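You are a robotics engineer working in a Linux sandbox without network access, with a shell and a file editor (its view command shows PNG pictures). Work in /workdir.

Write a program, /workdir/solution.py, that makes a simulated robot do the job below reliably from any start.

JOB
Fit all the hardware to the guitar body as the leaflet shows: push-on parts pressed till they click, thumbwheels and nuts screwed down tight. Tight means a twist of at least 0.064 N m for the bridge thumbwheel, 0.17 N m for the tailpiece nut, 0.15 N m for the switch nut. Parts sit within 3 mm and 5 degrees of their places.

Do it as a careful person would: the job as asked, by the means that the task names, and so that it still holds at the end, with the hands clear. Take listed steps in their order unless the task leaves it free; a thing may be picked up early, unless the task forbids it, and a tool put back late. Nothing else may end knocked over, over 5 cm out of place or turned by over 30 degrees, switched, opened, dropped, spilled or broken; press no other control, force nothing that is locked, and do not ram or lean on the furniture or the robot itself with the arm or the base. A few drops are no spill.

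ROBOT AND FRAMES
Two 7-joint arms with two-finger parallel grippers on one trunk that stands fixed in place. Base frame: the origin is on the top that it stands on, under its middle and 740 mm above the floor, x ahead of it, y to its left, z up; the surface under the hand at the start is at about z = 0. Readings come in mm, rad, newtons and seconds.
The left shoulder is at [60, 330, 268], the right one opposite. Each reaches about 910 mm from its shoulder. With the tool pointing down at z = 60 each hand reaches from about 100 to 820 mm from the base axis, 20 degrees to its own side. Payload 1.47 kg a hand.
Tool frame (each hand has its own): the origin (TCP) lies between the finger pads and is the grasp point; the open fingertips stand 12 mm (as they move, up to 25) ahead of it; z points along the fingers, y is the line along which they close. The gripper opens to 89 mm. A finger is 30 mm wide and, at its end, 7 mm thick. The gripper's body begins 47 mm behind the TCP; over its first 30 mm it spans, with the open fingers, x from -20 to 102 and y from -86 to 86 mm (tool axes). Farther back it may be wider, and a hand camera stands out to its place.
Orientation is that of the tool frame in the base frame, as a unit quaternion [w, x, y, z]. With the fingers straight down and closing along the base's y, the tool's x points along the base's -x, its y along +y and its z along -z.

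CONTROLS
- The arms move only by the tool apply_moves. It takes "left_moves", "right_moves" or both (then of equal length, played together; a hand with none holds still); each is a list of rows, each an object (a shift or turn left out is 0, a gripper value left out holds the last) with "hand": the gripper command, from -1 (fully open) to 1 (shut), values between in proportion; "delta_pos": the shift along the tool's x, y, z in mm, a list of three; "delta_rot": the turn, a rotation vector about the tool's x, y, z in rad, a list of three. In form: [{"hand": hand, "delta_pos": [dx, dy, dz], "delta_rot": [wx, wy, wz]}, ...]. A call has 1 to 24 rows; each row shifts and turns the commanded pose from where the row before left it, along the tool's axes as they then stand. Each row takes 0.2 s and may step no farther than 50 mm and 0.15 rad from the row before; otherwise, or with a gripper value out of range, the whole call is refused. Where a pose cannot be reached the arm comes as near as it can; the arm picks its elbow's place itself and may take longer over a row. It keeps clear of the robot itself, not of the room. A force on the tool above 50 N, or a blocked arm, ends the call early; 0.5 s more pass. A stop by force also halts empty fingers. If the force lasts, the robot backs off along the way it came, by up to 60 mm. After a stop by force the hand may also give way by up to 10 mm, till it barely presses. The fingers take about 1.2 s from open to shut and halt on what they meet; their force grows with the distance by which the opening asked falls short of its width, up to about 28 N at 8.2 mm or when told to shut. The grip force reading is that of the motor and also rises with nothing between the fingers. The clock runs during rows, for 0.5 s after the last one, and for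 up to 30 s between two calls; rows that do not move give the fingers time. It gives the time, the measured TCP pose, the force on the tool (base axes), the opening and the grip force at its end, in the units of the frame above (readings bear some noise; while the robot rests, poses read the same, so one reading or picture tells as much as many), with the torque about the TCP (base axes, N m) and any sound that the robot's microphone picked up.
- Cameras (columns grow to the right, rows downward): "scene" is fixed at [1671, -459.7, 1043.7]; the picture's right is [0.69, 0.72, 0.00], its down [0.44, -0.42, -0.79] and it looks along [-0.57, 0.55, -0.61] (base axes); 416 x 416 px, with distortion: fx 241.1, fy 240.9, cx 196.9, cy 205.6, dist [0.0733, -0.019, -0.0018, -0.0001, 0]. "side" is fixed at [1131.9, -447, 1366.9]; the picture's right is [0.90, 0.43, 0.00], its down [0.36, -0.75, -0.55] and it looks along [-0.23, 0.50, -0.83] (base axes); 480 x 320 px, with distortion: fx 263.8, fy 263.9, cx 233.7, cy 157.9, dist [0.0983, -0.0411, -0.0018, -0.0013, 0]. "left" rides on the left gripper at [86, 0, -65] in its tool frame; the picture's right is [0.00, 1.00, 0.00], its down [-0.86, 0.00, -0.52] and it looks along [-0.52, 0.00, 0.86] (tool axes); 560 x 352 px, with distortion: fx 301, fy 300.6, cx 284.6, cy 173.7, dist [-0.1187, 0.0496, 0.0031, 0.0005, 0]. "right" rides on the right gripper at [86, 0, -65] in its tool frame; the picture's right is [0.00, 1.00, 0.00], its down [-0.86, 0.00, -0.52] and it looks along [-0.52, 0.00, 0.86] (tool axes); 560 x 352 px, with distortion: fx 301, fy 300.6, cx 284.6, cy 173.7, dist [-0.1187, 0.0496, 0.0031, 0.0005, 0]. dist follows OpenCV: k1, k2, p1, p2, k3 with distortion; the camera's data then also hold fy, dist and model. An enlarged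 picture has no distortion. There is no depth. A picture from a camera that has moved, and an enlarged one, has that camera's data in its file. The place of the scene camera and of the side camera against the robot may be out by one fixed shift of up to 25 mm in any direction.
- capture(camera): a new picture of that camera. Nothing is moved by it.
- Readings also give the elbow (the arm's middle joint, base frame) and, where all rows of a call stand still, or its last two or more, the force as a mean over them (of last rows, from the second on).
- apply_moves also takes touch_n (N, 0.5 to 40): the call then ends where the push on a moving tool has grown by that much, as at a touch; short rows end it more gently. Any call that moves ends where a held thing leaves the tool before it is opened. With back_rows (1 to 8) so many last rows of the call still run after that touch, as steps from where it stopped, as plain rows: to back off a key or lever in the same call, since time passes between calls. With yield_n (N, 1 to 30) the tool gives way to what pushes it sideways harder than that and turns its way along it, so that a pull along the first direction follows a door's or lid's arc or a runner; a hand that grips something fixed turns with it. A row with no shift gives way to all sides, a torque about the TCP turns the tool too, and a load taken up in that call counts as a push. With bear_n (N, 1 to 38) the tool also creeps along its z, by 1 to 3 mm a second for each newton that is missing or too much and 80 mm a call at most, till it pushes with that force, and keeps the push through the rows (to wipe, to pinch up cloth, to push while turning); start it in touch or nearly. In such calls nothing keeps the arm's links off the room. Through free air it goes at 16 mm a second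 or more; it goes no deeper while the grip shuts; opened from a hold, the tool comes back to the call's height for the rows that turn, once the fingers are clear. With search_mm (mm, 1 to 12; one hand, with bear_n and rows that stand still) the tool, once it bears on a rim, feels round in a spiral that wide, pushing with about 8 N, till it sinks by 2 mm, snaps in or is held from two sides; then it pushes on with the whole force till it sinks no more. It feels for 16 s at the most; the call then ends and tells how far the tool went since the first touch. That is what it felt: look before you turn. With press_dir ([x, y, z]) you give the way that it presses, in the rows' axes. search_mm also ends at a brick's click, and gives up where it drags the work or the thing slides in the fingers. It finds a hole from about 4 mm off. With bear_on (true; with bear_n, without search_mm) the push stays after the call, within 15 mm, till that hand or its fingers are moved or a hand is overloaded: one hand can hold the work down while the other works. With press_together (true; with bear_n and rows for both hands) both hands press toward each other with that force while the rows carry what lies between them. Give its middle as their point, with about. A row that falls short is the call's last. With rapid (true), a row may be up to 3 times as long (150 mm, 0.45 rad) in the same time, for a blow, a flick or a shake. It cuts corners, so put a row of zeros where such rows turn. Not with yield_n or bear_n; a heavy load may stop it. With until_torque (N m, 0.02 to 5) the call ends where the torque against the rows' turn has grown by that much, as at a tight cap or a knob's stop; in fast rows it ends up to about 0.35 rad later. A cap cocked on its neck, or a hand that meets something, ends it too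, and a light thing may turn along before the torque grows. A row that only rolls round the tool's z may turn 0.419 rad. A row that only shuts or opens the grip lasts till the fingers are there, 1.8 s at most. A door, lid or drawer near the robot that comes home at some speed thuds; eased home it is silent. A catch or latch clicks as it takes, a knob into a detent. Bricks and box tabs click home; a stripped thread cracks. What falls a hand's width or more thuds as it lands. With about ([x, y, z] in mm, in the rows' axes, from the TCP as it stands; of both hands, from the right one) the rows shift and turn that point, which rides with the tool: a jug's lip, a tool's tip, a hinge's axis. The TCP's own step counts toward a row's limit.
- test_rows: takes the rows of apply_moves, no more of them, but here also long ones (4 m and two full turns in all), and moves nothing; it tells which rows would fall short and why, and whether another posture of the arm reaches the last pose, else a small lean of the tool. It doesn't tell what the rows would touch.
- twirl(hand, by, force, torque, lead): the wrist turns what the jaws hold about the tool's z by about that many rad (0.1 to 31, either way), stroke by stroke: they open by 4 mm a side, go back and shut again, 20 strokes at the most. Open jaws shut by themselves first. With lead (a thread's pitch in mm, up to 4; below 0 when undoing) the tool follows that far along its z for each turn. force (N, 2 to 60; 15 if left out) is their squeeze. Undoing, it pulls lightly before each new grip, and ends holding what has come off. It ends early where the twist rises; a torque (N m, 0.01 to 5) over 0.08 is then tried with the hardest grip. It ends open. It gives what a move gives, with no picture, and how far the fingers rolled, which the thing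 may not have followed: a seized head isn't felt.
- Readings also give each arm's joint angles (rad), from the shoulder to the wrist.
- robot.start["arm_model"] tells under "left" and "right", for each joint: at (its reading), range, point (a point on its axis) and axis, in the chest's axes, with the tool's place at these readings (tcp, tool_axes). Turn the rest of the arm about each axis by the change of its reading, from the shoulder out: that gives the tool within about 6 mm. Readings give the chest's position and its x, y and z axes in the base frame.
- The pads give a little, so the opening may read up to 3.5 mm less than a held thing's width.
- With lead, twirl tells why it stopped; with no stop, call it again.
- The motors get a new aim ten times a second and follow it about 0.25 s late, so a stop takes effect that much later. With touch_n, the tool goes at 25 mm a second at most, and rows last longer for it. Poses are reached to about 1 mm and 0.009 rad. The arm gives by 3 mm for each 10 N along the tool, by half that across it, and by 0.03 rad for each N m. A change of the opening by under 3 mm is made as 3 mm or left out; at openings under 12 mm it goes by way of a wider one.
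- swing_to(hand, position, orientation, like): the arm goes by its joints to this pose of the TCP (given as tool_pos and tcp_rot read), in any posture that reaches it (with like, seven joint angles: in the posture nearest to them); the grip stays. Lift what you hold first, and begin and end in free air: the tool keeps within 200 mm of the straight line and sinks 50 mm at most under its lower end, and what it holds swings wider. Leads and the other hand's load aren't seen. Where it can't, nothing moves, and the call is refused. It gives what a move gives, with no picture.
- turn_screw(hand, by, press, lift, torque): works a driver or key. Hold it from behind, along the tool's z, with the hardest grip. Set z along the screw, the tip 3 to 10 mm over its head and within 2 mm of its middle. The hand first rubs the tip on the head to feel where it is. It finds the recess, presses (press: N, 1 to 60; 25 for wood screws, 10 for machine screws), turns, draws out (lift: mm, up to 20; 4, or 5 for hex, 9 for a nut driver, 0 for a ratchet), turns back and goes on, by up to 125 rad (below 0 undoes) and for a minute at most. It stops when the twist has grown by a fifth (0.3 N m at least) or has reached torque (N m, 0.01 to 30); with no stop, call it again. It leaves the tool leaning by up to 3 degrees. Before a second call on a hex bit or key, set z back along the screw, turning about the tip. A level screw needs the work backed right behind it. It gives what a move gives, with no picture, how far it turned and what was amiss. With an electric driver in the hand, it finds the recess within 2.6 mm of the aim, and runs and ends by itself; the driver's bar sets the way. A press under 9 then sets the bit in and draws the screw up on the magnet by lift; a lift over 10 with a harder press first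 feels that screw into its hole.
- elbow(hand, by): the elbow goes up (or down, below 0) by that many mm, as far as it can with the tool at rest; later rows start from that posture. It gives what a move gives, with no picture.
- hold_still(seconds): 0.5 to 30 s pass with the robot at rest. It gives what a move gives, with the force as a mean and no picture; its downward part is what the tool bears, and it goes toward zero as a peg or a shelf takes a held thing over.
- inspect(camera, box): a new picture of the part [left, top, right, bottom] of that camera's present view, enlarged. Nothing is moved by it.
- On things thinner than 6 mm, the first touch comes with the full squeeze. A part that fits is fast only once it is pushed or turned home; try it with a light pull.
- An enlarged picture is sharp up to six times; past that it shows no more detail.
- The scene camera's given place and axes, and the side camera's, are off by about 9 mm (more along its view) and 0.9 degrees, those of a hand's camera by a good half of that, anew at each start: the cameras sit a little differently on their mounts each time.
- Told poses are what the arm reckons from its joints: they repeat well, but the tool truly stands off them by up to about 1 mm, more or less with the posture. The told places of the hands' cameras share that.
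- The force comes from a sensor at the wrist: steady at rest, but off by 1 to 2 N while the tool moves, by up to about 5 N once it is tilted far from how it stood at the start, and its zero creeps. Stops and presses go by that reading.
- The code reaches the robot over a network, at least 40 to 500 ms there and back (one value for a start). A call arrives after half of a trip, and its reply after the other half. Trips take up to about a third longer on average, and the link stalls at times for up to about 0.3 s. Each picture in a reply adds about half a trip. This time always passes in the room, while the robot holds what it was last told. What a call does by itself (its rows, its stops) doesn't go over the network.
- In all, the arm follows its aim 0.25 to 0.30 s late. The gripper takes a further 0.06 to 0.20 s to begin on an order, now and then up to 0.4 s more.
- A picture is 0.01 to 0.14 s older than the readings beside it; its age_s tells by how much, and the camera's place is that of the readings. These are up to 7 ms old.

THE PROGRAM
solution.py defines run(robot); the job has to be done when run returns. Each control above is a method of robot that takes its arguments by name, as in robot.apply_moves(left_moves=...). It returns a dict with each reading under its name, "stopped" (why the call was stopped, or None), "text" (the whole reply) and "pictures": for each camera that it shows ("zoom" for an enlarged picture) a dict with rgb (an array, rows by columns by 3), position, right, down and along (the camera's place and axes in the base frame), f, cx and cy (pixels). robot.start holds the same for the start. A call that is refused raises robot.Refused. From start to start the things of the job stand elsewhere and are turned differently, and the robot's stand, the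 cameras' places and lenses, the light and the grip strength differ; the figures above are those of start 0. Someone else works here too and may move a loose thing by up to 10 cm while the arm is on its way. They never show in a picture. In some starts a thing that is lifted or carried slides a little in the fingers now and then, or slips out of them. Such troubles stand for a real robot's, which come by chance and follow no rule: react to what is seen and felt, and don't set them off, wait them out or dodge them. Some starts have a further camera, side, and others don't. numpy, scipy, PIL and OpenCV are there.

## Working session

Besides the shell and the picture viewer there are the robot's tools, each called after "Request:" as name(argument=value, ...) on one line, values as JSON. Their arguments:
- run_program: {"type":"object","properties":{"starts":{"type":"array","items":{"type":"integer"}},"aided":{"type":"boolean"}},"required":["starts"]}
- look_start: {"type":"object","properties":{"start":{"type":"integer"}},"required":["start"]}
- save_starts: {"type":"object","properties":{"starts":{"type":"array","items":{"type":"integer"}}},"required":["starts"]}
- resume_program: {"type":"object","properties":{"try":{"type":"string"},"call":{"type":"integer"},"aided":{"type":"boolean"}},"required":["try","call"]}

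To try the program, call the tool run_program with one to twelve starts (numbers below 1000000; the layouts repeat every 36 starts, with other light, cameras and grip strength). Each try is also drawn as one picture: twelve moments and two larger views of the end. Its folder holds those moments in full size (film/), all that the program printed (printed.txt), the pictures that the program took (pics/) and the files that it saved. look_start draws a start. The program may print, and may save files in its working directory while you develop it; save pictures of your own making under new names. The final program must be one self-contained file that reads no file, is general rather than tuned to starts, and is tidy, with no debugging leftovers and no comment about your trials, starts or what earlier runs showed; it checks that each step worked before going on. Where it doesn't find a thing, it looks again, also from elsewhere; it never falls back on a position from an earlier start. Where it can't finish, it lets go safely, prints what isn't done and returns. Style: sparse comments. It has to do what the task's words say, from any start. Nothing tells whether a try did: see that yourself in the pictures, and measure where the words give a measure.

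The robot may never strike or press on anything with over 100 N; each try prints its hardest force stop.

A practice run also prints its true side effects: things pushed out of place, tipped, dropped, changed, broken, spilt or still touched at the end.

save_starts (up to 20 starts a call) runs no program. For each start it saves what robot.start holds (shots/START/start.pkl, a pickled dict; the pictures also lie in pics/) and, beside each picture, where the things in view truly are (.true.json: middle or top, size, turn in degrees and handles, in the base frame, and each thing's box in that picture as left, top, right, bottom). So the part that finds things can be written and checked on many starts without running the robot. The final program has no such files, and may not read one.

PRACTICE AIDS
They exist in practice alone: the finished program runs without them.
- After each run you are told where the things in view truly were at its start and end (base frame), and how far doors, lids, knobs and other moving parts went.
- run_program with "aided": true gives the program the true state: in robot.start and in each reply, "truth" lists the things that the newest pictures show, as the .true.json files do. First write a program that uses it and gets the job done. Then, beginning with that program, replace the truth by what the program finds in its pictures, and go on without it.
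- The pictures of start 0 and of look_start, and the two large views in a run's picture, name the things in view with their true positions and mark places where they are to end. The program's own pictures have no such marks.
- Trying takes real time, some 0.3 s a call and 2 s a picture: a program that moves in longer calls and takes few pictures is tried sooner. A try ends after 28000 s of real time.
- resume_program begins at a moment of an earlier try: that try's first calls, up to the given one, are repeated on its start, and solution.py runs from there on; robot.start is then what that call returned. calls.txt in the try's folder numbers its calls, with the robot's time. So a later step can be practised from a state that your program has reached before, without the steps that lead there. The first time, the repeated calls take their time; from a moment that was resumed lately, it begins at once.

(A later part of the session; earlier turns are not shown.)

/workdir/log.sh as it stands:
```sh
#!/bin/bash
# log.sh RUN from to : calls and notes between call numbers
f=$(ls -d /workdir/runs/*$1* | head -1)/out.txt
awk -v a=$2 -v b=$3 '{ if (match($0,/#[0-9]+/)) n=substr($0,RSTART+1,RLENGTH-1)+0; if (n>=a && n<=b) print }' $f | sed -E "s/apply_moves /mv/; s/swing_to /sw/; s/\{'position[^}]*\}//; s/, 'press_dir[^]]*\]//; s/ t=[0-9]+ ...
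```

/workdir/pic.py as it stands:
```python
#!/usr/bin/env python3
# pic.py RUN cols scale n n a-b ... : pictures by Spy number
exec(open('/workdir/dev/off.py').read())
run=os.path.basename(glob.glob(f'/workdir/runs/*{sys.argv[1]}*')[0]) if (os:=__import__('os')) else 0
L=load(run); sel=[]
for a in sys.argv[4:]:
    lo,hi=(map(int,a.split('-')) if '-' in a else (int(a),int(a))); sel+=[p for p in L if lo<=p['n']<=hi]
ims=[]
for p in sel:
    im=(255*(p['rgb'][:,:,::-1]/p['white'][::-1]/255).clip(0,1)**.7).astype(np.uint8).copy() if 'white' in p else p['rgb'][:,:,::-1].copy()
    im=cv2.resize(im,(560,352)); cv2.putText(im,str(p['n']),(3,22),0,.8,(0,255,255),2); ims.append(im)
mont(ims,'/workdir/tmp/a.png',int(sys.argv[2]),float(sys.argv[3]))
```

Request:
run_program(starts=[81,94,99,95,101,105])

```text
start 81: the program ran to its end; ended at 581 s after 292 calls; force stops 0; side effects: none; picture: runs/024_start81/film.png
truly, at the start (base frame, mm): guitar body middle [537.0, -76.0, 35.0], turned 85.0 degrees; saddle bridge middle [405.0, 378.0, 7.0], turned 85.0 degrees; tailpiece middle [430.0, 258.0, 15.0], turned 2.0 degrees; switch washer middle [520.0, 205.0, 19.0], turned 90.0 degrees; black pickup middle [613.0, -369.0, 22.0], turned 96.0 degrees; pickup ring middle [512.0, -369.0, 12.0], turned 87.0 degrees; cream pickup middle [613.0, -461.0, 22.0], turned 82.0 degrees; pickup ring middle [497.0, -506.0, 12.0], turned -77.0 degrees; bridge thumbwheel middle [473.0, 274.0, 12.0], turned 173.0 degrees; tailpiece nut middle [464.0, 205.0, 16.0], turned 90.0 degrees; bridge thumbwheel middle [520.0, 323.0, 12.0], turned 90.0 degrees; tailpiece nut middle [477.0, 337.0, 16.0], turned 1.0 degrees; volume knob middle [630.0, 205.0, 17.0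], turned 90.0 degrees; volume knob middle [623.0, 401.0, 9.0], turned 9.0 degrees; tone knob middle [447.0, 427.0, 9.0], turned -58.0 degrees; tone knob middle [575.0, 205.0, 17.0], turned 90.0 degrees
truly, at the end (base frame, mm): guitar body middle [537.0, -77.0, 35.0], turned 84.0 degrees; saddle bridge middle [405.0, 378.0, 7.0], turned 85.0 degrees; tailpiece middle [430.0, 258.0, 15.0], turned 2.0 degrees; switch washer middle [458.0, 59.0, 43.0], turned 123.0 degrees; black pickup middle [613.0, -369.0, 22.0], turned 96.0 degrees; pickup ring middle [512.0, -369.0, 12.0], turned 87.0 degrees; cream pickup middle [613.0, -461.0, 22.0], turned 82.0 degrees; pickup ring middle [497.0, -506.0, 12.0], turned -77.0 degrees; tailpiece nut middle [464.0, 205.0, 16.0], turned 90.0 degrees; tailpiece nut middle [477.0, 337.0, 16.0], turned 1.0 degrees; tone knob middle [447.0, 427.0, 9.0], turned -58.0 degrees; tone knob middle [575.0, 205.0, 17.0], turned 90.0 degrees; switch nut middle [509.0, 392.0, 5.0], turned 56.0 degrees; switch tip middle [458.0, 60.0, 70.0], turned -85.0 degrees; pickguard middle [416.0, -409.0, 20.0], turned 90.0 degrees; pickup board middle [520.0, -415.0, 9.0], turned 90.0 degrees
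Trying again: something is in the way of the fingers at the switch tip.
Trying again: something is in the way of the fingers at the switch tip.
Not done: tailpiece not fitted; tailpiece nut not fitted; tailpiece nut not fitted; bridge not fitted; cream pickup not fitted; black pickup not fitted; pickup ring not fitted; pickup ring not fitted; pickguard not fitted; switch nut not fitted; black knob not fitted; black knob not fitted; orange knob not fitted; orange knob not fitted.

start 94: the program ran to its end; ended at 720 s after 376 calls; force stops 0; side effects: none; picture: runs/024_start94/film.png
truly, at the start (base frame, mm): guitar body middle [527.0, -81.0, 35.0], turned 90.0 degrees; saddle bridge middle [359.0, 148.0, 7.0], turned -86.0 degrees; tailpiece middle [452.0, 341.0, 15.0], turned 159.0 degrees; switch washer middle [520.0, 205.0, 19.0], turned 90.0 degrees; black pickup middle [637.0, -354.0, 22.0], turned 171.0 degrees; pickup ring middle [512.0, -369.0, 12.0], turned 87.0 degrees; cream pickup middle [613.0, -461.0, 22.0], turned 82.0 degrees; pickup ring middle [513.0, -483.0, 12.0], turned -139.0 degrees; bridge thumbwheel middle [520.0, 265.0, 12.0], turned 90.0 degrees; tailpiece nut middle [464.0, 205.0, 16.0], turned 90.0 degrees; bridge thumbwheel middle [520.0, 323.0, 12.0], turned 90.0 degrees; tailpiece nut middle [464.0, 261.0, 16.0], turned 90.0 degrees; volume knob middle [608.0, 200.0, 17.0], turned -155.0 degrees; volume knob middle [510.0, 379.0, 9.0], turned -104.0 degrees; tone knob middle [634.0, 413.0, 9.0], turned -49.0 degrees; tone knob middle [581.0, 416.0, 9.0], turned 11.0 degrees
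truly, at the end (base frame, mm): guitar body middle [527.0, -80.0, 35.0], turned 90.0 degrees; saddle bridge middle [359.0, 148.0, 7.0], turned -86.0 degrees; tailpiece middle [452.0, 341.0, 15.0], turned 159.0 degrees; switch washer middle [437.0, 47.0, 43.0], turned -101.0 degrees; black pickup middle [637.0, -354.0, 22.0], turned 171.0 degrees; pickup ring middle [512.0, -369.0, 12.0], turned 87.0 degrees; cream pickup middle [613.0, -461.0, 22.0], turned 82.0 degrees; pickup ring middle [513.0, -483.0, 12.0], turned -139.0 degrees; tailpiece nut middle [464.0, 205.0, 16.0], turned 90.0 degrees; tailpiece nut middle [464.0, 261.0, 16.0], turned 90.0 degrees; switch tip middle [436.0, 48.0, 70.0], turned 88.0 degrees; pickguard middle [416.0, -409.0, 20.0], turned 90.0 degrees; pickup board middle [520.0, -415.0, 9.0], turned 90.0 degrees; fittings board middle [520.0, 265.0, 12.0], turned 90.0 degrees; guitar leaflet middle [200.0, -75.0, 133.0], turned 90.0 degrees
Trying again: the switch washer was not gripped.
Trying again: the switch washer was not gripped.
Trying again: the switch washer was not gripped.
Trying again: the switch washer was not gripped.
Trying again: the switch washer was not gripped.
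Trying again: the switch washer was not gripped.
Trying again: the switch washer was not gripped.
Trying again: the switch washer was not gripped.
Not done: tailpiece not fitted; tailpiece nut not fitted; tailpiece nut not fitted; bridge not fitted; cream pickup not fitted; black pickup not fitted; pickup ring not fitted; pickup ring not fitted; pickguard not fitted; switch nut not fitted; black knob not fitted; black knob not fitted; orange knob not fitted; orange knob not fitted.

start 99: the program ran to its end; ended at 550 s after 289 calls; force stops 0; side effects: none; picture: runs/024_start99/film.png
truly, at the start (base frame, mm): guitar body middle [530.0, -66.0, 35.0], turned 93.0 degrees; saddle bridge middle [400.0, 254.0, 16.0], turned 47.0 degrees; tailpiece middle [438.0, 327.0, 15.0], turned 90.0 degrees; switch washer middle [520.0, 205.0, 19.0], turned 90.0 degrees; black pickup middle [647.0, -359.0, 22.0], turned 15.0 degrees; pickup ring middle [542.0, -356.0, 12.0], turned 3.0 degrees; cream pickup middle [620.0, -465.0, 22.0], turned 80.0 degrees; pickup ring middle [489.0, -512.0, 11.0], turned -79.0 degrees; bridge thumbwheel middle [520.0, 265.0, 12.0], turned 90.0 degrees; tailpiece nut middle [464.0, 205.0, 16.0], turned 90.0 degrees; bridge thumbwheel middle [538.0, 216.0, 12.0], turned -119.0 degrees; tailpiece nut middle [476.0, 274.0, 16.0], turned 169.0 degrees; volume knob middle [636.0, 283.0, 17.0], turned -104.0 degrees; volume knob middle [523.0, 404.0, 9.0], turned -175.0 degrees; tone knob middle [414.0, 412.0, 9.0], turned -128.0 degrees; tone knob middle [577.0, 416.0, 9.0], turned 40.0 degrees
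truly, at the end (base frame, mm): guitar body middle [529.0, -65.0, 35.0], turned 93.0 degrees; saddle bridge middle [400.0, 254.0, 16.0], turned 47.0 degrees; tailpiece middle [438.0, 327.0, 15.0], turned 90.0 degrees; switch washer middle [430.0, 57.0, 43.0], turned 126.0 degrees; black pickup middle [647.0, -359.0, 22.0], turned 15.0 degrees; pickup ring middle [542.0, -356.0, 12.0], turned 3.0 degrees; cream pickup middle [620.0, -465.0, 22.0], turned 80.0 degrees; pickup ring middle [489.0, -512.0, 11.0], turned -79.0 degrees; tailpiece nut middle [464.0, 205.0, 16.0], turned 90.0 degrees; tailpiece nut middle [476.0, 274.0, 16.0], turned 169.0 degrees; volume knob middle [523.0, 404.0, 9.0], turned -175.0 degrees; tone knob middle [414.0, 412.0, 9.0], turned -128.0 degrees; switch nut middle [584.0, 207.0, 13.0], turned -92.0 degrees; switch tip middle [431.0, 57.0, 70.0], turned -176.0 degrees; pickguard middle [425.0, -406.0, 20.0], turned 88.0 degrees; pickup board middle [528.0, -416.0, 9.0], turned 88.0 degrees
Trying again: the thumbwheel was not gripped.
Trying again: something is in the way of the fingers at the switch tip.
Trying again: something is in the way of the fingers at the switch tip.
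Not done: tailpiece not fitted; tailpiece nut not fitted; tailpiece nut not fitted; bridge not fitted; cream pickup not fitted; black pickup not fitted; pickup ring not fitted; pickup ring not fitted; pickguard not fitted; switch nut not fitted; black knob not fitted; black knob not fitted; orange knob not fitted; orange knob not fitted.

start 95: the program ran to its end; ended at 646 s after 311 calls; force stops 1, the hardest at 50 N; side effects: none; picture: runs/024_start95/film.png
truly, at the start (base frame, mm): guitar body middle [515.0, -76.0, 35.0], turned 90.0 degrees; saddle bridge middle [403.0, 193.0, 16.0], turned -14.0 degrees; tailpiece middle [438.0, 327.0, 15.0], turned 90.0 degrees; switch washer middle [520.0, 205.0, 19.0], turned 90.0 degrees; black pickup middle [613.0, -369.0, 22.0], turned 96.0 degrees; pickup ring middle [512.0, -369.0, 12.0], turned 87.0 degrees; cream pickup middle [613.0, -461.0, 22.0], turned 82.0 degrees; pickup ring middle [500.0, -508.0, 12.0], turned 172.0 degrees; bridge thumbwheel middle [520.0, 265.0, 12.0], turned 90.0 degrees; tailpiece nut middle [464.0, 205.0, 16.0], turned 90.0 degrees; bridge thumbwheel middle [524.0, 343.0, 12.0], turned -1.0 degrees; tailpiece nut middle [455.0, 262.0, 16.0], turned 14.0 degrees; volume knob middle [449.0, 403.0, 9.0], turned 138.0 degrees; volume knob middle [606.0, 359.0, 17.0], turned 67.0 degrees; tone knob middle [573.0, 313.0, 17.0], turned -32.0 degrees; tone knob middle [575.0, 205.0, 17.0], turned 90.0 degrees
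truly, at the end (base frame, mm): guitar body middle [515.0, -76.0, 35.0], turned 90.0 degrees; saddle bridge middle [403.0, 193.0, 16.0], turned -14.0 degrees; tailpiece middle [438.0, 327.0, 15.0], turned 90.0 degrees; switch washer middle [445.0, -128.0, 43.0], turned 134.0 degrees; black pickup middle [613.0, -369.0, 22.0], turned 96.0 degrees; pickup ring middle [512.0, -369.0, 12.0], turned 87.0 degrees; cream pickup middle [613.0, -461.0, 22.0], turned 82.0 degrees; pickup ring middle [500.0, -508.0, 12.0], turned 172.0 degrees; tailpiece nut middle [464.0, 205.0, 16.0], turned 90.0 degrees; bridge thumbwheel middle [477.0, -151.0, 47.0], turned -126.0 degrees; tailpiece nut middle [455.0, 262.0, 16.0], turned 14.0 degrees; pickguard middle [416.0, -409.0, 20.0], turned 90.0 degrees; pickup board middle [520.0, -415.0, 9.0], turned 90.0 degrees; fittings board middle [520.0, 265.0, 12.0], turned 90.0 degrees; guitar leaflet middle [219.0, -52.0, 133.0], turned 82.0 degrees
Trying again: the switch washer was not gripped.
Trying again: the switch washer was not gripped.
Trying again: the switch washer was not gripped.
Trying again: the switch washer was not gripped.
Trying again: the switch washer was not gripped.
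Trying again: the switch washer was not gripped.
Trying again: the switch washer was not gripped.
Trying again: the switch washer was not gripped.
Trying again: the switch washer was not gripped.
Stopping: the switch washer could not be fitted.
Not done: tailpiece not fitted; tailpiece nut not fitted; tailpiece nut not fitted; bridge not fitted; cream pickup not fitted; black pickup not fitted; pickup ring not fitted; pickup ring not fitted; pickguard not fitted; switch washer not fitted; switch nut not fitted; switch tip not fitted; black knob not fitted; black knob not fitted; orange knob not fitted; orange knob not fitted.

start 101: the program ran to its end; ended at 487 s after 241 calls; force stops 0; side effects: none; picture: runs/024_start101/film.png
truly, at the start (base frame, mm): guitar body middle [530.0, 26.0, 35.0], turned 88.0 degrees; saddle bridge middle [368.0, 321.0, 14.0], turned 55.0 degrees; tailpiece middle [438.0, 427.0, 15.0], turned 90.0 degrees; switch washer middle [520.0, 305.0, 19.0], turned 90.0 degrees; black pickup middle [614.0, -264.0, 22.0], turned 100.0 degrees; pickup ring middle [513.0, -271.0, 12.0], turned 91.0 degrees; cream pickup middle [620.0, -356.0, 22.0], turned 86.0 degrees; pickup ring middle [492.0, -411.0, 12.0], turned 33.0 degrees; bridge thumbwheel middle [520.0, 365.0, 12.0], turned 90.0 degrees; tailpiece nut middle [464.0, 305.0, 16.0], turned 90.0 degrees; bridge thumbwheel middle [520.0, 423.0, 12.0], turned 90.0 degrees; tailpiece nut middle [434.0, 379.0, 16.0], turned 166.0 degrees; volume knob middle [439.0, 507.0, 9.0], turned 8.0 degrees; volume knob middle [514.0, 502.0, 9.0], turned -122.0 degrees; tone knob middle [598.0, 496.0, 9.0], turned 140.0 degrees; tone knob middle [393.0, 497.0, 9.0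], turned 27.0 degrees
truly, at the end (base frame, mm): guitar body middle [530.0, 26.0, 35.0], turned 88.0 degrees; saddle bridge middle [368.0, 321.0, 14.0], turned 55.0 degrees; tailpiece middle [438.0, 427.0, 15.0], turned 90.0 degrees; switch washer middle [443.0, 156.0, 43.0], turned 154.0 degrees; black pickup middle [614.0, -264.0, 22.0], turned 100.0 degrees; pickup ring middle [513.0, -271.0, 12.0], turned 91.0 degrees; cream pickup middle [620.0, -356.0, 22.0], turned 86.0 degrees; pickup ring middle [492.0, -411.0, 12.0], turned 33.0 degrees; tailpiece nut middle [464.0, 305.0, 16.0], turned 90.0 degrees; tailpiece nut middle [434.0, 379.0, 16.0], turned 166.0 degrees; volume knob middle [439.0, 507.0, 9.0], turned 8.0 degrees; tone knob middle [393.0, 497.0, 9.0], turned 27.0 degrees; switch nut middle [581.0, 314.0, 13.0], turned -57.0 degrees; switch tip middle [443.0, 157.0, 70.0], turned 56.0 degrees; pickguard middle [420.0, -317.0, 20.0], turned 94.0 degrees; fittings board middle [520.0, 365.0, 12.0], turned 90.0 degrees
Trying again: something is in the way of the fingers at the switch tip.
Not done: tailpiece not fitted; tailpiece nut not fitted; tailpiece nut not fitted; bridge not fitted; cream pickup not fitted; black pickup not fitted; pickup ring not fitted; pickup ring not fitted; pickguard not fitted; switch nut not fitted; black knob not fitted; black knob not fitted; orange knob not fitted; orange knob not fitted.

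start 105: the program ran to its end; ended at 647 s after 311 calls; force stops 1, the hardest at 50 N; side effects: none; picture: runs/024_start105/film.png
truly, at the start (base frame, mm): guitar body middle [525.0, -65.0, 35.0], turned 89.0 degrees; saddle bridge middle [367.0, 197.0, 14.0], turned -123.0 degrees; tailpiece middle [438.0, 327.0, 15.0], turned 90.0 degrees; switch washer middle [520.0, 205.0, 19.0], turned 90.0 degrees; black pickup middle [660.0, -355.0, 22.0], turned 4.0 degrees; pickup ring middle [515.0, -366.0, 12.0], turned 87.0 degrees; cream pickup middle [616.0, -457.0, 22.0], turned 82.0 degrees; pickup ring middle [501.0, -496.0, 12.0], turned 8.0 degrees; bridge thumbwheel middle [484.0, 215.0, 12.0], turned -1.0 degrees; tailpiece nut middle [441.0, 222.0, 16.0], turned -2.0 degrees; bridge thumbwheel middle [520.0, 323.0, 12.0], turned 90.0 degrees; tailpiece nut middle [464.0, 261.0, 16.0], turned 90.0 degrees; volume knob middle [547.0, 414.0, 9.0], turned -161.0 degrees; volume knob middle [618.0, 339.0, 17.0], turned -162.0 degrees; tone knob middle [425.0, 418.0, 9.0], turned 129.0 degrees; tone knob middle [637.0, 239.0, 17.0], turned 107.0 degrees
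truly, at the end (base frame, mm): guitar body middle [525.0, -65.0, 35.0], turned 89.0 degrees; saddle bridge middle [367.0, 197.0, 14.0], turned -123.0 degrees; tailpiece middle [438.0, 327.0, 15.0], turned 90.0 degrees; switch washer middle [467.0, -105.0, 43.0], turned 105.0 degrees; black pickup middle [660.0, -355.0, 22.0], turned 4.0 degrees; pickup ring middle [515.0, -366.0, 12.0], turned 87.0 degrees; cream pickup middle [616.0, -457.0, 22.0], turned 82.0 degrees; pickup ring middle [501.0, -496.0, 12.0], turned 8.0 degrees; tailpiece nut middle [441.0, 222.0, 16.0], turned -2.0 degrees; bridge thumbwheel middle [486.0, -140.0, 47.0], turned 49.0 degrees; tailpiece nut middle [464.0, 261.0, 16.0], turned 90.0 degrees; pickguard middle [420.0, -406.0, 20.0], turned 90.0 degrees; pickup board middle [523.0, -412.0, 9.0], turned 90.0 degrees; fittings board middle [520.0, 265.0, 12.0], turned 90.0 degrees
Trying again: the switch washer was not gripped.
Trying again: the switch washer was not gripped.
Trying again: the switch washer was not gripped.
Trying again: the switch washer was not gripped.
Trying again: the switch washer was not gripped.
Trying again: the switch washer was not gripped.
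Trying again: the switch washer was not gripped.
Trying again: the switch washer was not gripped.
Trying again: the switch washer was not gripped.
Stopping: the switch washer could not be fitted.
Not done: tailpiece not fitted; tailpiece nut not fitted; tailpiece nut not fitted; bridge not fitted; cream pickup not fitted; black pickup not fitted; pickup ring not fitted; pickup ring not fitted; pickguard not fitted; switch washer not fitted; switch nut not fitted; switch tip not fitted; black knob not fitted; black knob not fitted; orange knob not fitted; orange knob not fitted.
```

```bash
cd /workdir; for r in 94 95 105; do echo $r; a=$(grep -n 'identify switch washer' runs/024_start$r/out.txt | sed -n 2p | sed -E 's/.*#([0-9]+) .*/\1/'); ./log.sh 024_start$r $a $((a+45)) | grep -A3 'identify\|mvl T' | grep -v 'grip own\|--' | grep 'identify\|T p\|g=\|F=\[[^]]*,[3-9]\.[0-9]\]'; done; for r in 81 99 101; do echo $r; a=$(grep -n 'identify switch washer' runs/024_start$r/out.txt | sed -n 2p | sed -E 's/.*#([0-9]+) .*/\1/'); ./log.sh 024_start$r $((a+3)) $((a+6)); done; a=$(grep -n 'identify switch washer' runs/024_start95/out.txt | sed -n '2,7p' | sed -E 's/.*#([0-9]+) .*/\1/' | tr '\n' ' '); ./pic.py 024_start95 3 0.7 $a
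```

```text
94
#158 identify switch washer 0.84 [] [446.79 -90.86 43. ] tilt 0.0
 #161 mvl T p=[447.3,-91.0,66.9] F=[0.1,0.0,1.4] w=44.3 STOP:row 18 touch 
 #162 mvl p=[447.0,-90.7,66.7] F=[0.5,-0.3,3.7] w=44.3 
 #163 mvl p=[446.7,-91.5,69.0] F=[-2.2,0.4,9.2] w=0.0 g=21.8 
#172 identify switch washer 0.72 [] [448.15 -89.87 43. ] tilt 0.0
 #175 mvl T p=[448.0,-90.4,67.1] F=[-0.1,-0.5,2.5] w=38.2 STOP:row 17 touch 
 #178 mvl p=[448.2,-91.6,69.2] F=[-1.3,-0.1,8.9] w=0.0 g=22.6 
#187 identify switch washer 0.81 [] [457.03 -91.78 43. ] tilt 0.0
 #190 mvl T p=[457.3,-92.7,66.7] F=[0.1,-0.1,0.8] w=44.6 STOP:row 17 touch 
 #191 mvl p=[457.7,-91.2,66.6] F=[-0.4,0.4,4.3] w=43.9 
 #192 mvl p=[458.2,-92.2,69.2] F=[0.0,0.9,8.9] w=0.0 g=21.9 
#201 identify switch washer 0.84 [] [456.28 -96.9 43. ] tilt 0.0
95
#165 identify switch washer 0.87 [] [433.16 -85.32 43. ] tilt 0.0
 #168 mvl T p=[433.5,-84.8,66.1] F=[-0.1,-0.3,0.7] w=44.8 STOP:row 17 touch 
 #169 mvl p=[433.8,-84.2,65.9] F=[-0.5,0.5,4.3] w=44.0 
 #170 mvl p=[434.2,-85.2,68.2] F=[-0.5,1.9,9.2] w=0.0 g=22.1 
#179 identify switch washer 0.7 [] [430.75 -88.93 43. ] tilt 0.0
 #182 mvl T p=[431.6,-89.0,65.8] F=[-0.2,-0.1,0.8] w=44.5 STOP:row 17 touch 
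 #184 mvl p=[430.6,-89.2,68.3] F=[-2.3,0.8,9.5] w=0.0 g=21.7 
#193 identify switch washer 0.87 [] [432.31 -89.86 43. ] tilt 0.0
 #196 mvl T p=[431.6,-90.2,65.6] F=[-0.3,-0.1,0.8] w=45.1 STOP:row 17 touch 
 #197 mvl p=[431.6,-90.1,65.6] F=[0.0,-0.7,3.2] w=45.1 
 #198 mvl p=[432.4,-90.1,68.5] F=[-0.4,1.2,9.7] w=0.0 g=22.0 
#207 identify switch washer 0.7 [] [432.32 -94.29 43. ] tilt 0.0
 #210 mvl T p=[432.7,-95.2,66.8] F=[-1.5,0.4,4.0] w=35.3 g=1.7 STOP:row 17 touch 
105
#163 identify switch washer 0.86 [] [443.66 -72.8 43. ] tilt 0.0
 #166 mvl T p=[444.4,-73.1,66.0] F=[0.2,0.3,0.6] w=44.3 STOP:row 17 touch 
 #167 mvl p=[444.3,-73.0,65.9] F=[0.3,0.0,3.2] w=44.3 
 #168 mvl p=[444.2,-73.4,68.6] F=[-0.9,0.3,8.8] w=0.0 g=21.7 
#177 identify switch washer 0.67 [] [444.68 -73.07 43. ] tilt 0.0
 #180 mvl T p=[445.3,-73.3,66.6] F=[-0.2,-0.2,1.6] w=38.0 STOP:row 17 touch 
 #182 mvl p=[444.2,-73.2,65.9] F=[1.4,-1.0,3.7] w=44.1 
 #183 mvl p=[444.3,-74.1,68.5] F=[-0.4,-0.3,8.4] w=0.0 g=21.7 
#192 identify switch washer 0.87 [] [446.51 -74.86 43. ] tilt 0.0
 #195 mvl T p=[446.3,-75.3,66.5] F=[0.0,-0.5,1.1] w=38.9 STOP:row 17 touch 
 #196 mvl p=[445.8,-75.3,66.1] F=[-0.2,-1.0,3.0] w=44.1 
 #197 mvl p=[448.2,-74.2,68.6] F=[0.6,1.5,7.7] w=0.0 g=21.9 
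#206 identify switch washer 0.86 [] [446.68 -79.64 43. ] tilt 0.0
81
 #169 mvl T p=[455.5,-78.0,65.7] F=[-0.1,0.6,0.6] w=44.4 STOP:row 18 touch 
 #170 mvl p=[455.6,-78.1,65.8] F=[0.6,-0.2,2.7] w=44.4 
 #171 mvl p=[456.2,-77.9,66.7] F=[0.5,1.2,5.3] w=34.3 g=27.6 
 #172 mvl p=[454.7,-77.1,109.1] F=[-0.1,0.2,-0.7] w=34.3 g=28.2 
99
 #181 mvl T p=[449.1,-79.3,65.6] F=[0.0,0.2,0.7] w=44.5 STOP:row 17 touch 
 #182 mvl p=[449.2,-79.2,65.6] F=[0.7,-0.4,2.9] w=44.5 
 #183 mvl p=[448.2,-80.8,66.6] F=[-0.9,-0.9,5.5] w=34.7 g=27.8 
 #184 mvl p=[447.6,-77.7,108.9] F=[0.1,-0.1,-0.4] w=34.7 g=27.3 
101
 #146 mvl T p=[448.6,18.2,66.0] F=[-0.1,-0.2,0.7] w=44.5 STOP:row 17 touch 
 #147 mvl p=[448.7,18.2,66.0] F=[-0.1,-0.3,3.5] w=44.5 
 #148 mvl p=[449.0,18.4,67.0] F=[-0.4,0.1,5.5] w=34.9 g=26.7 
 #149 mvl p=[448.2,18.7,110.3] F=[0.4,-0.6,-0.1] w=34.9 g=26.8 
```

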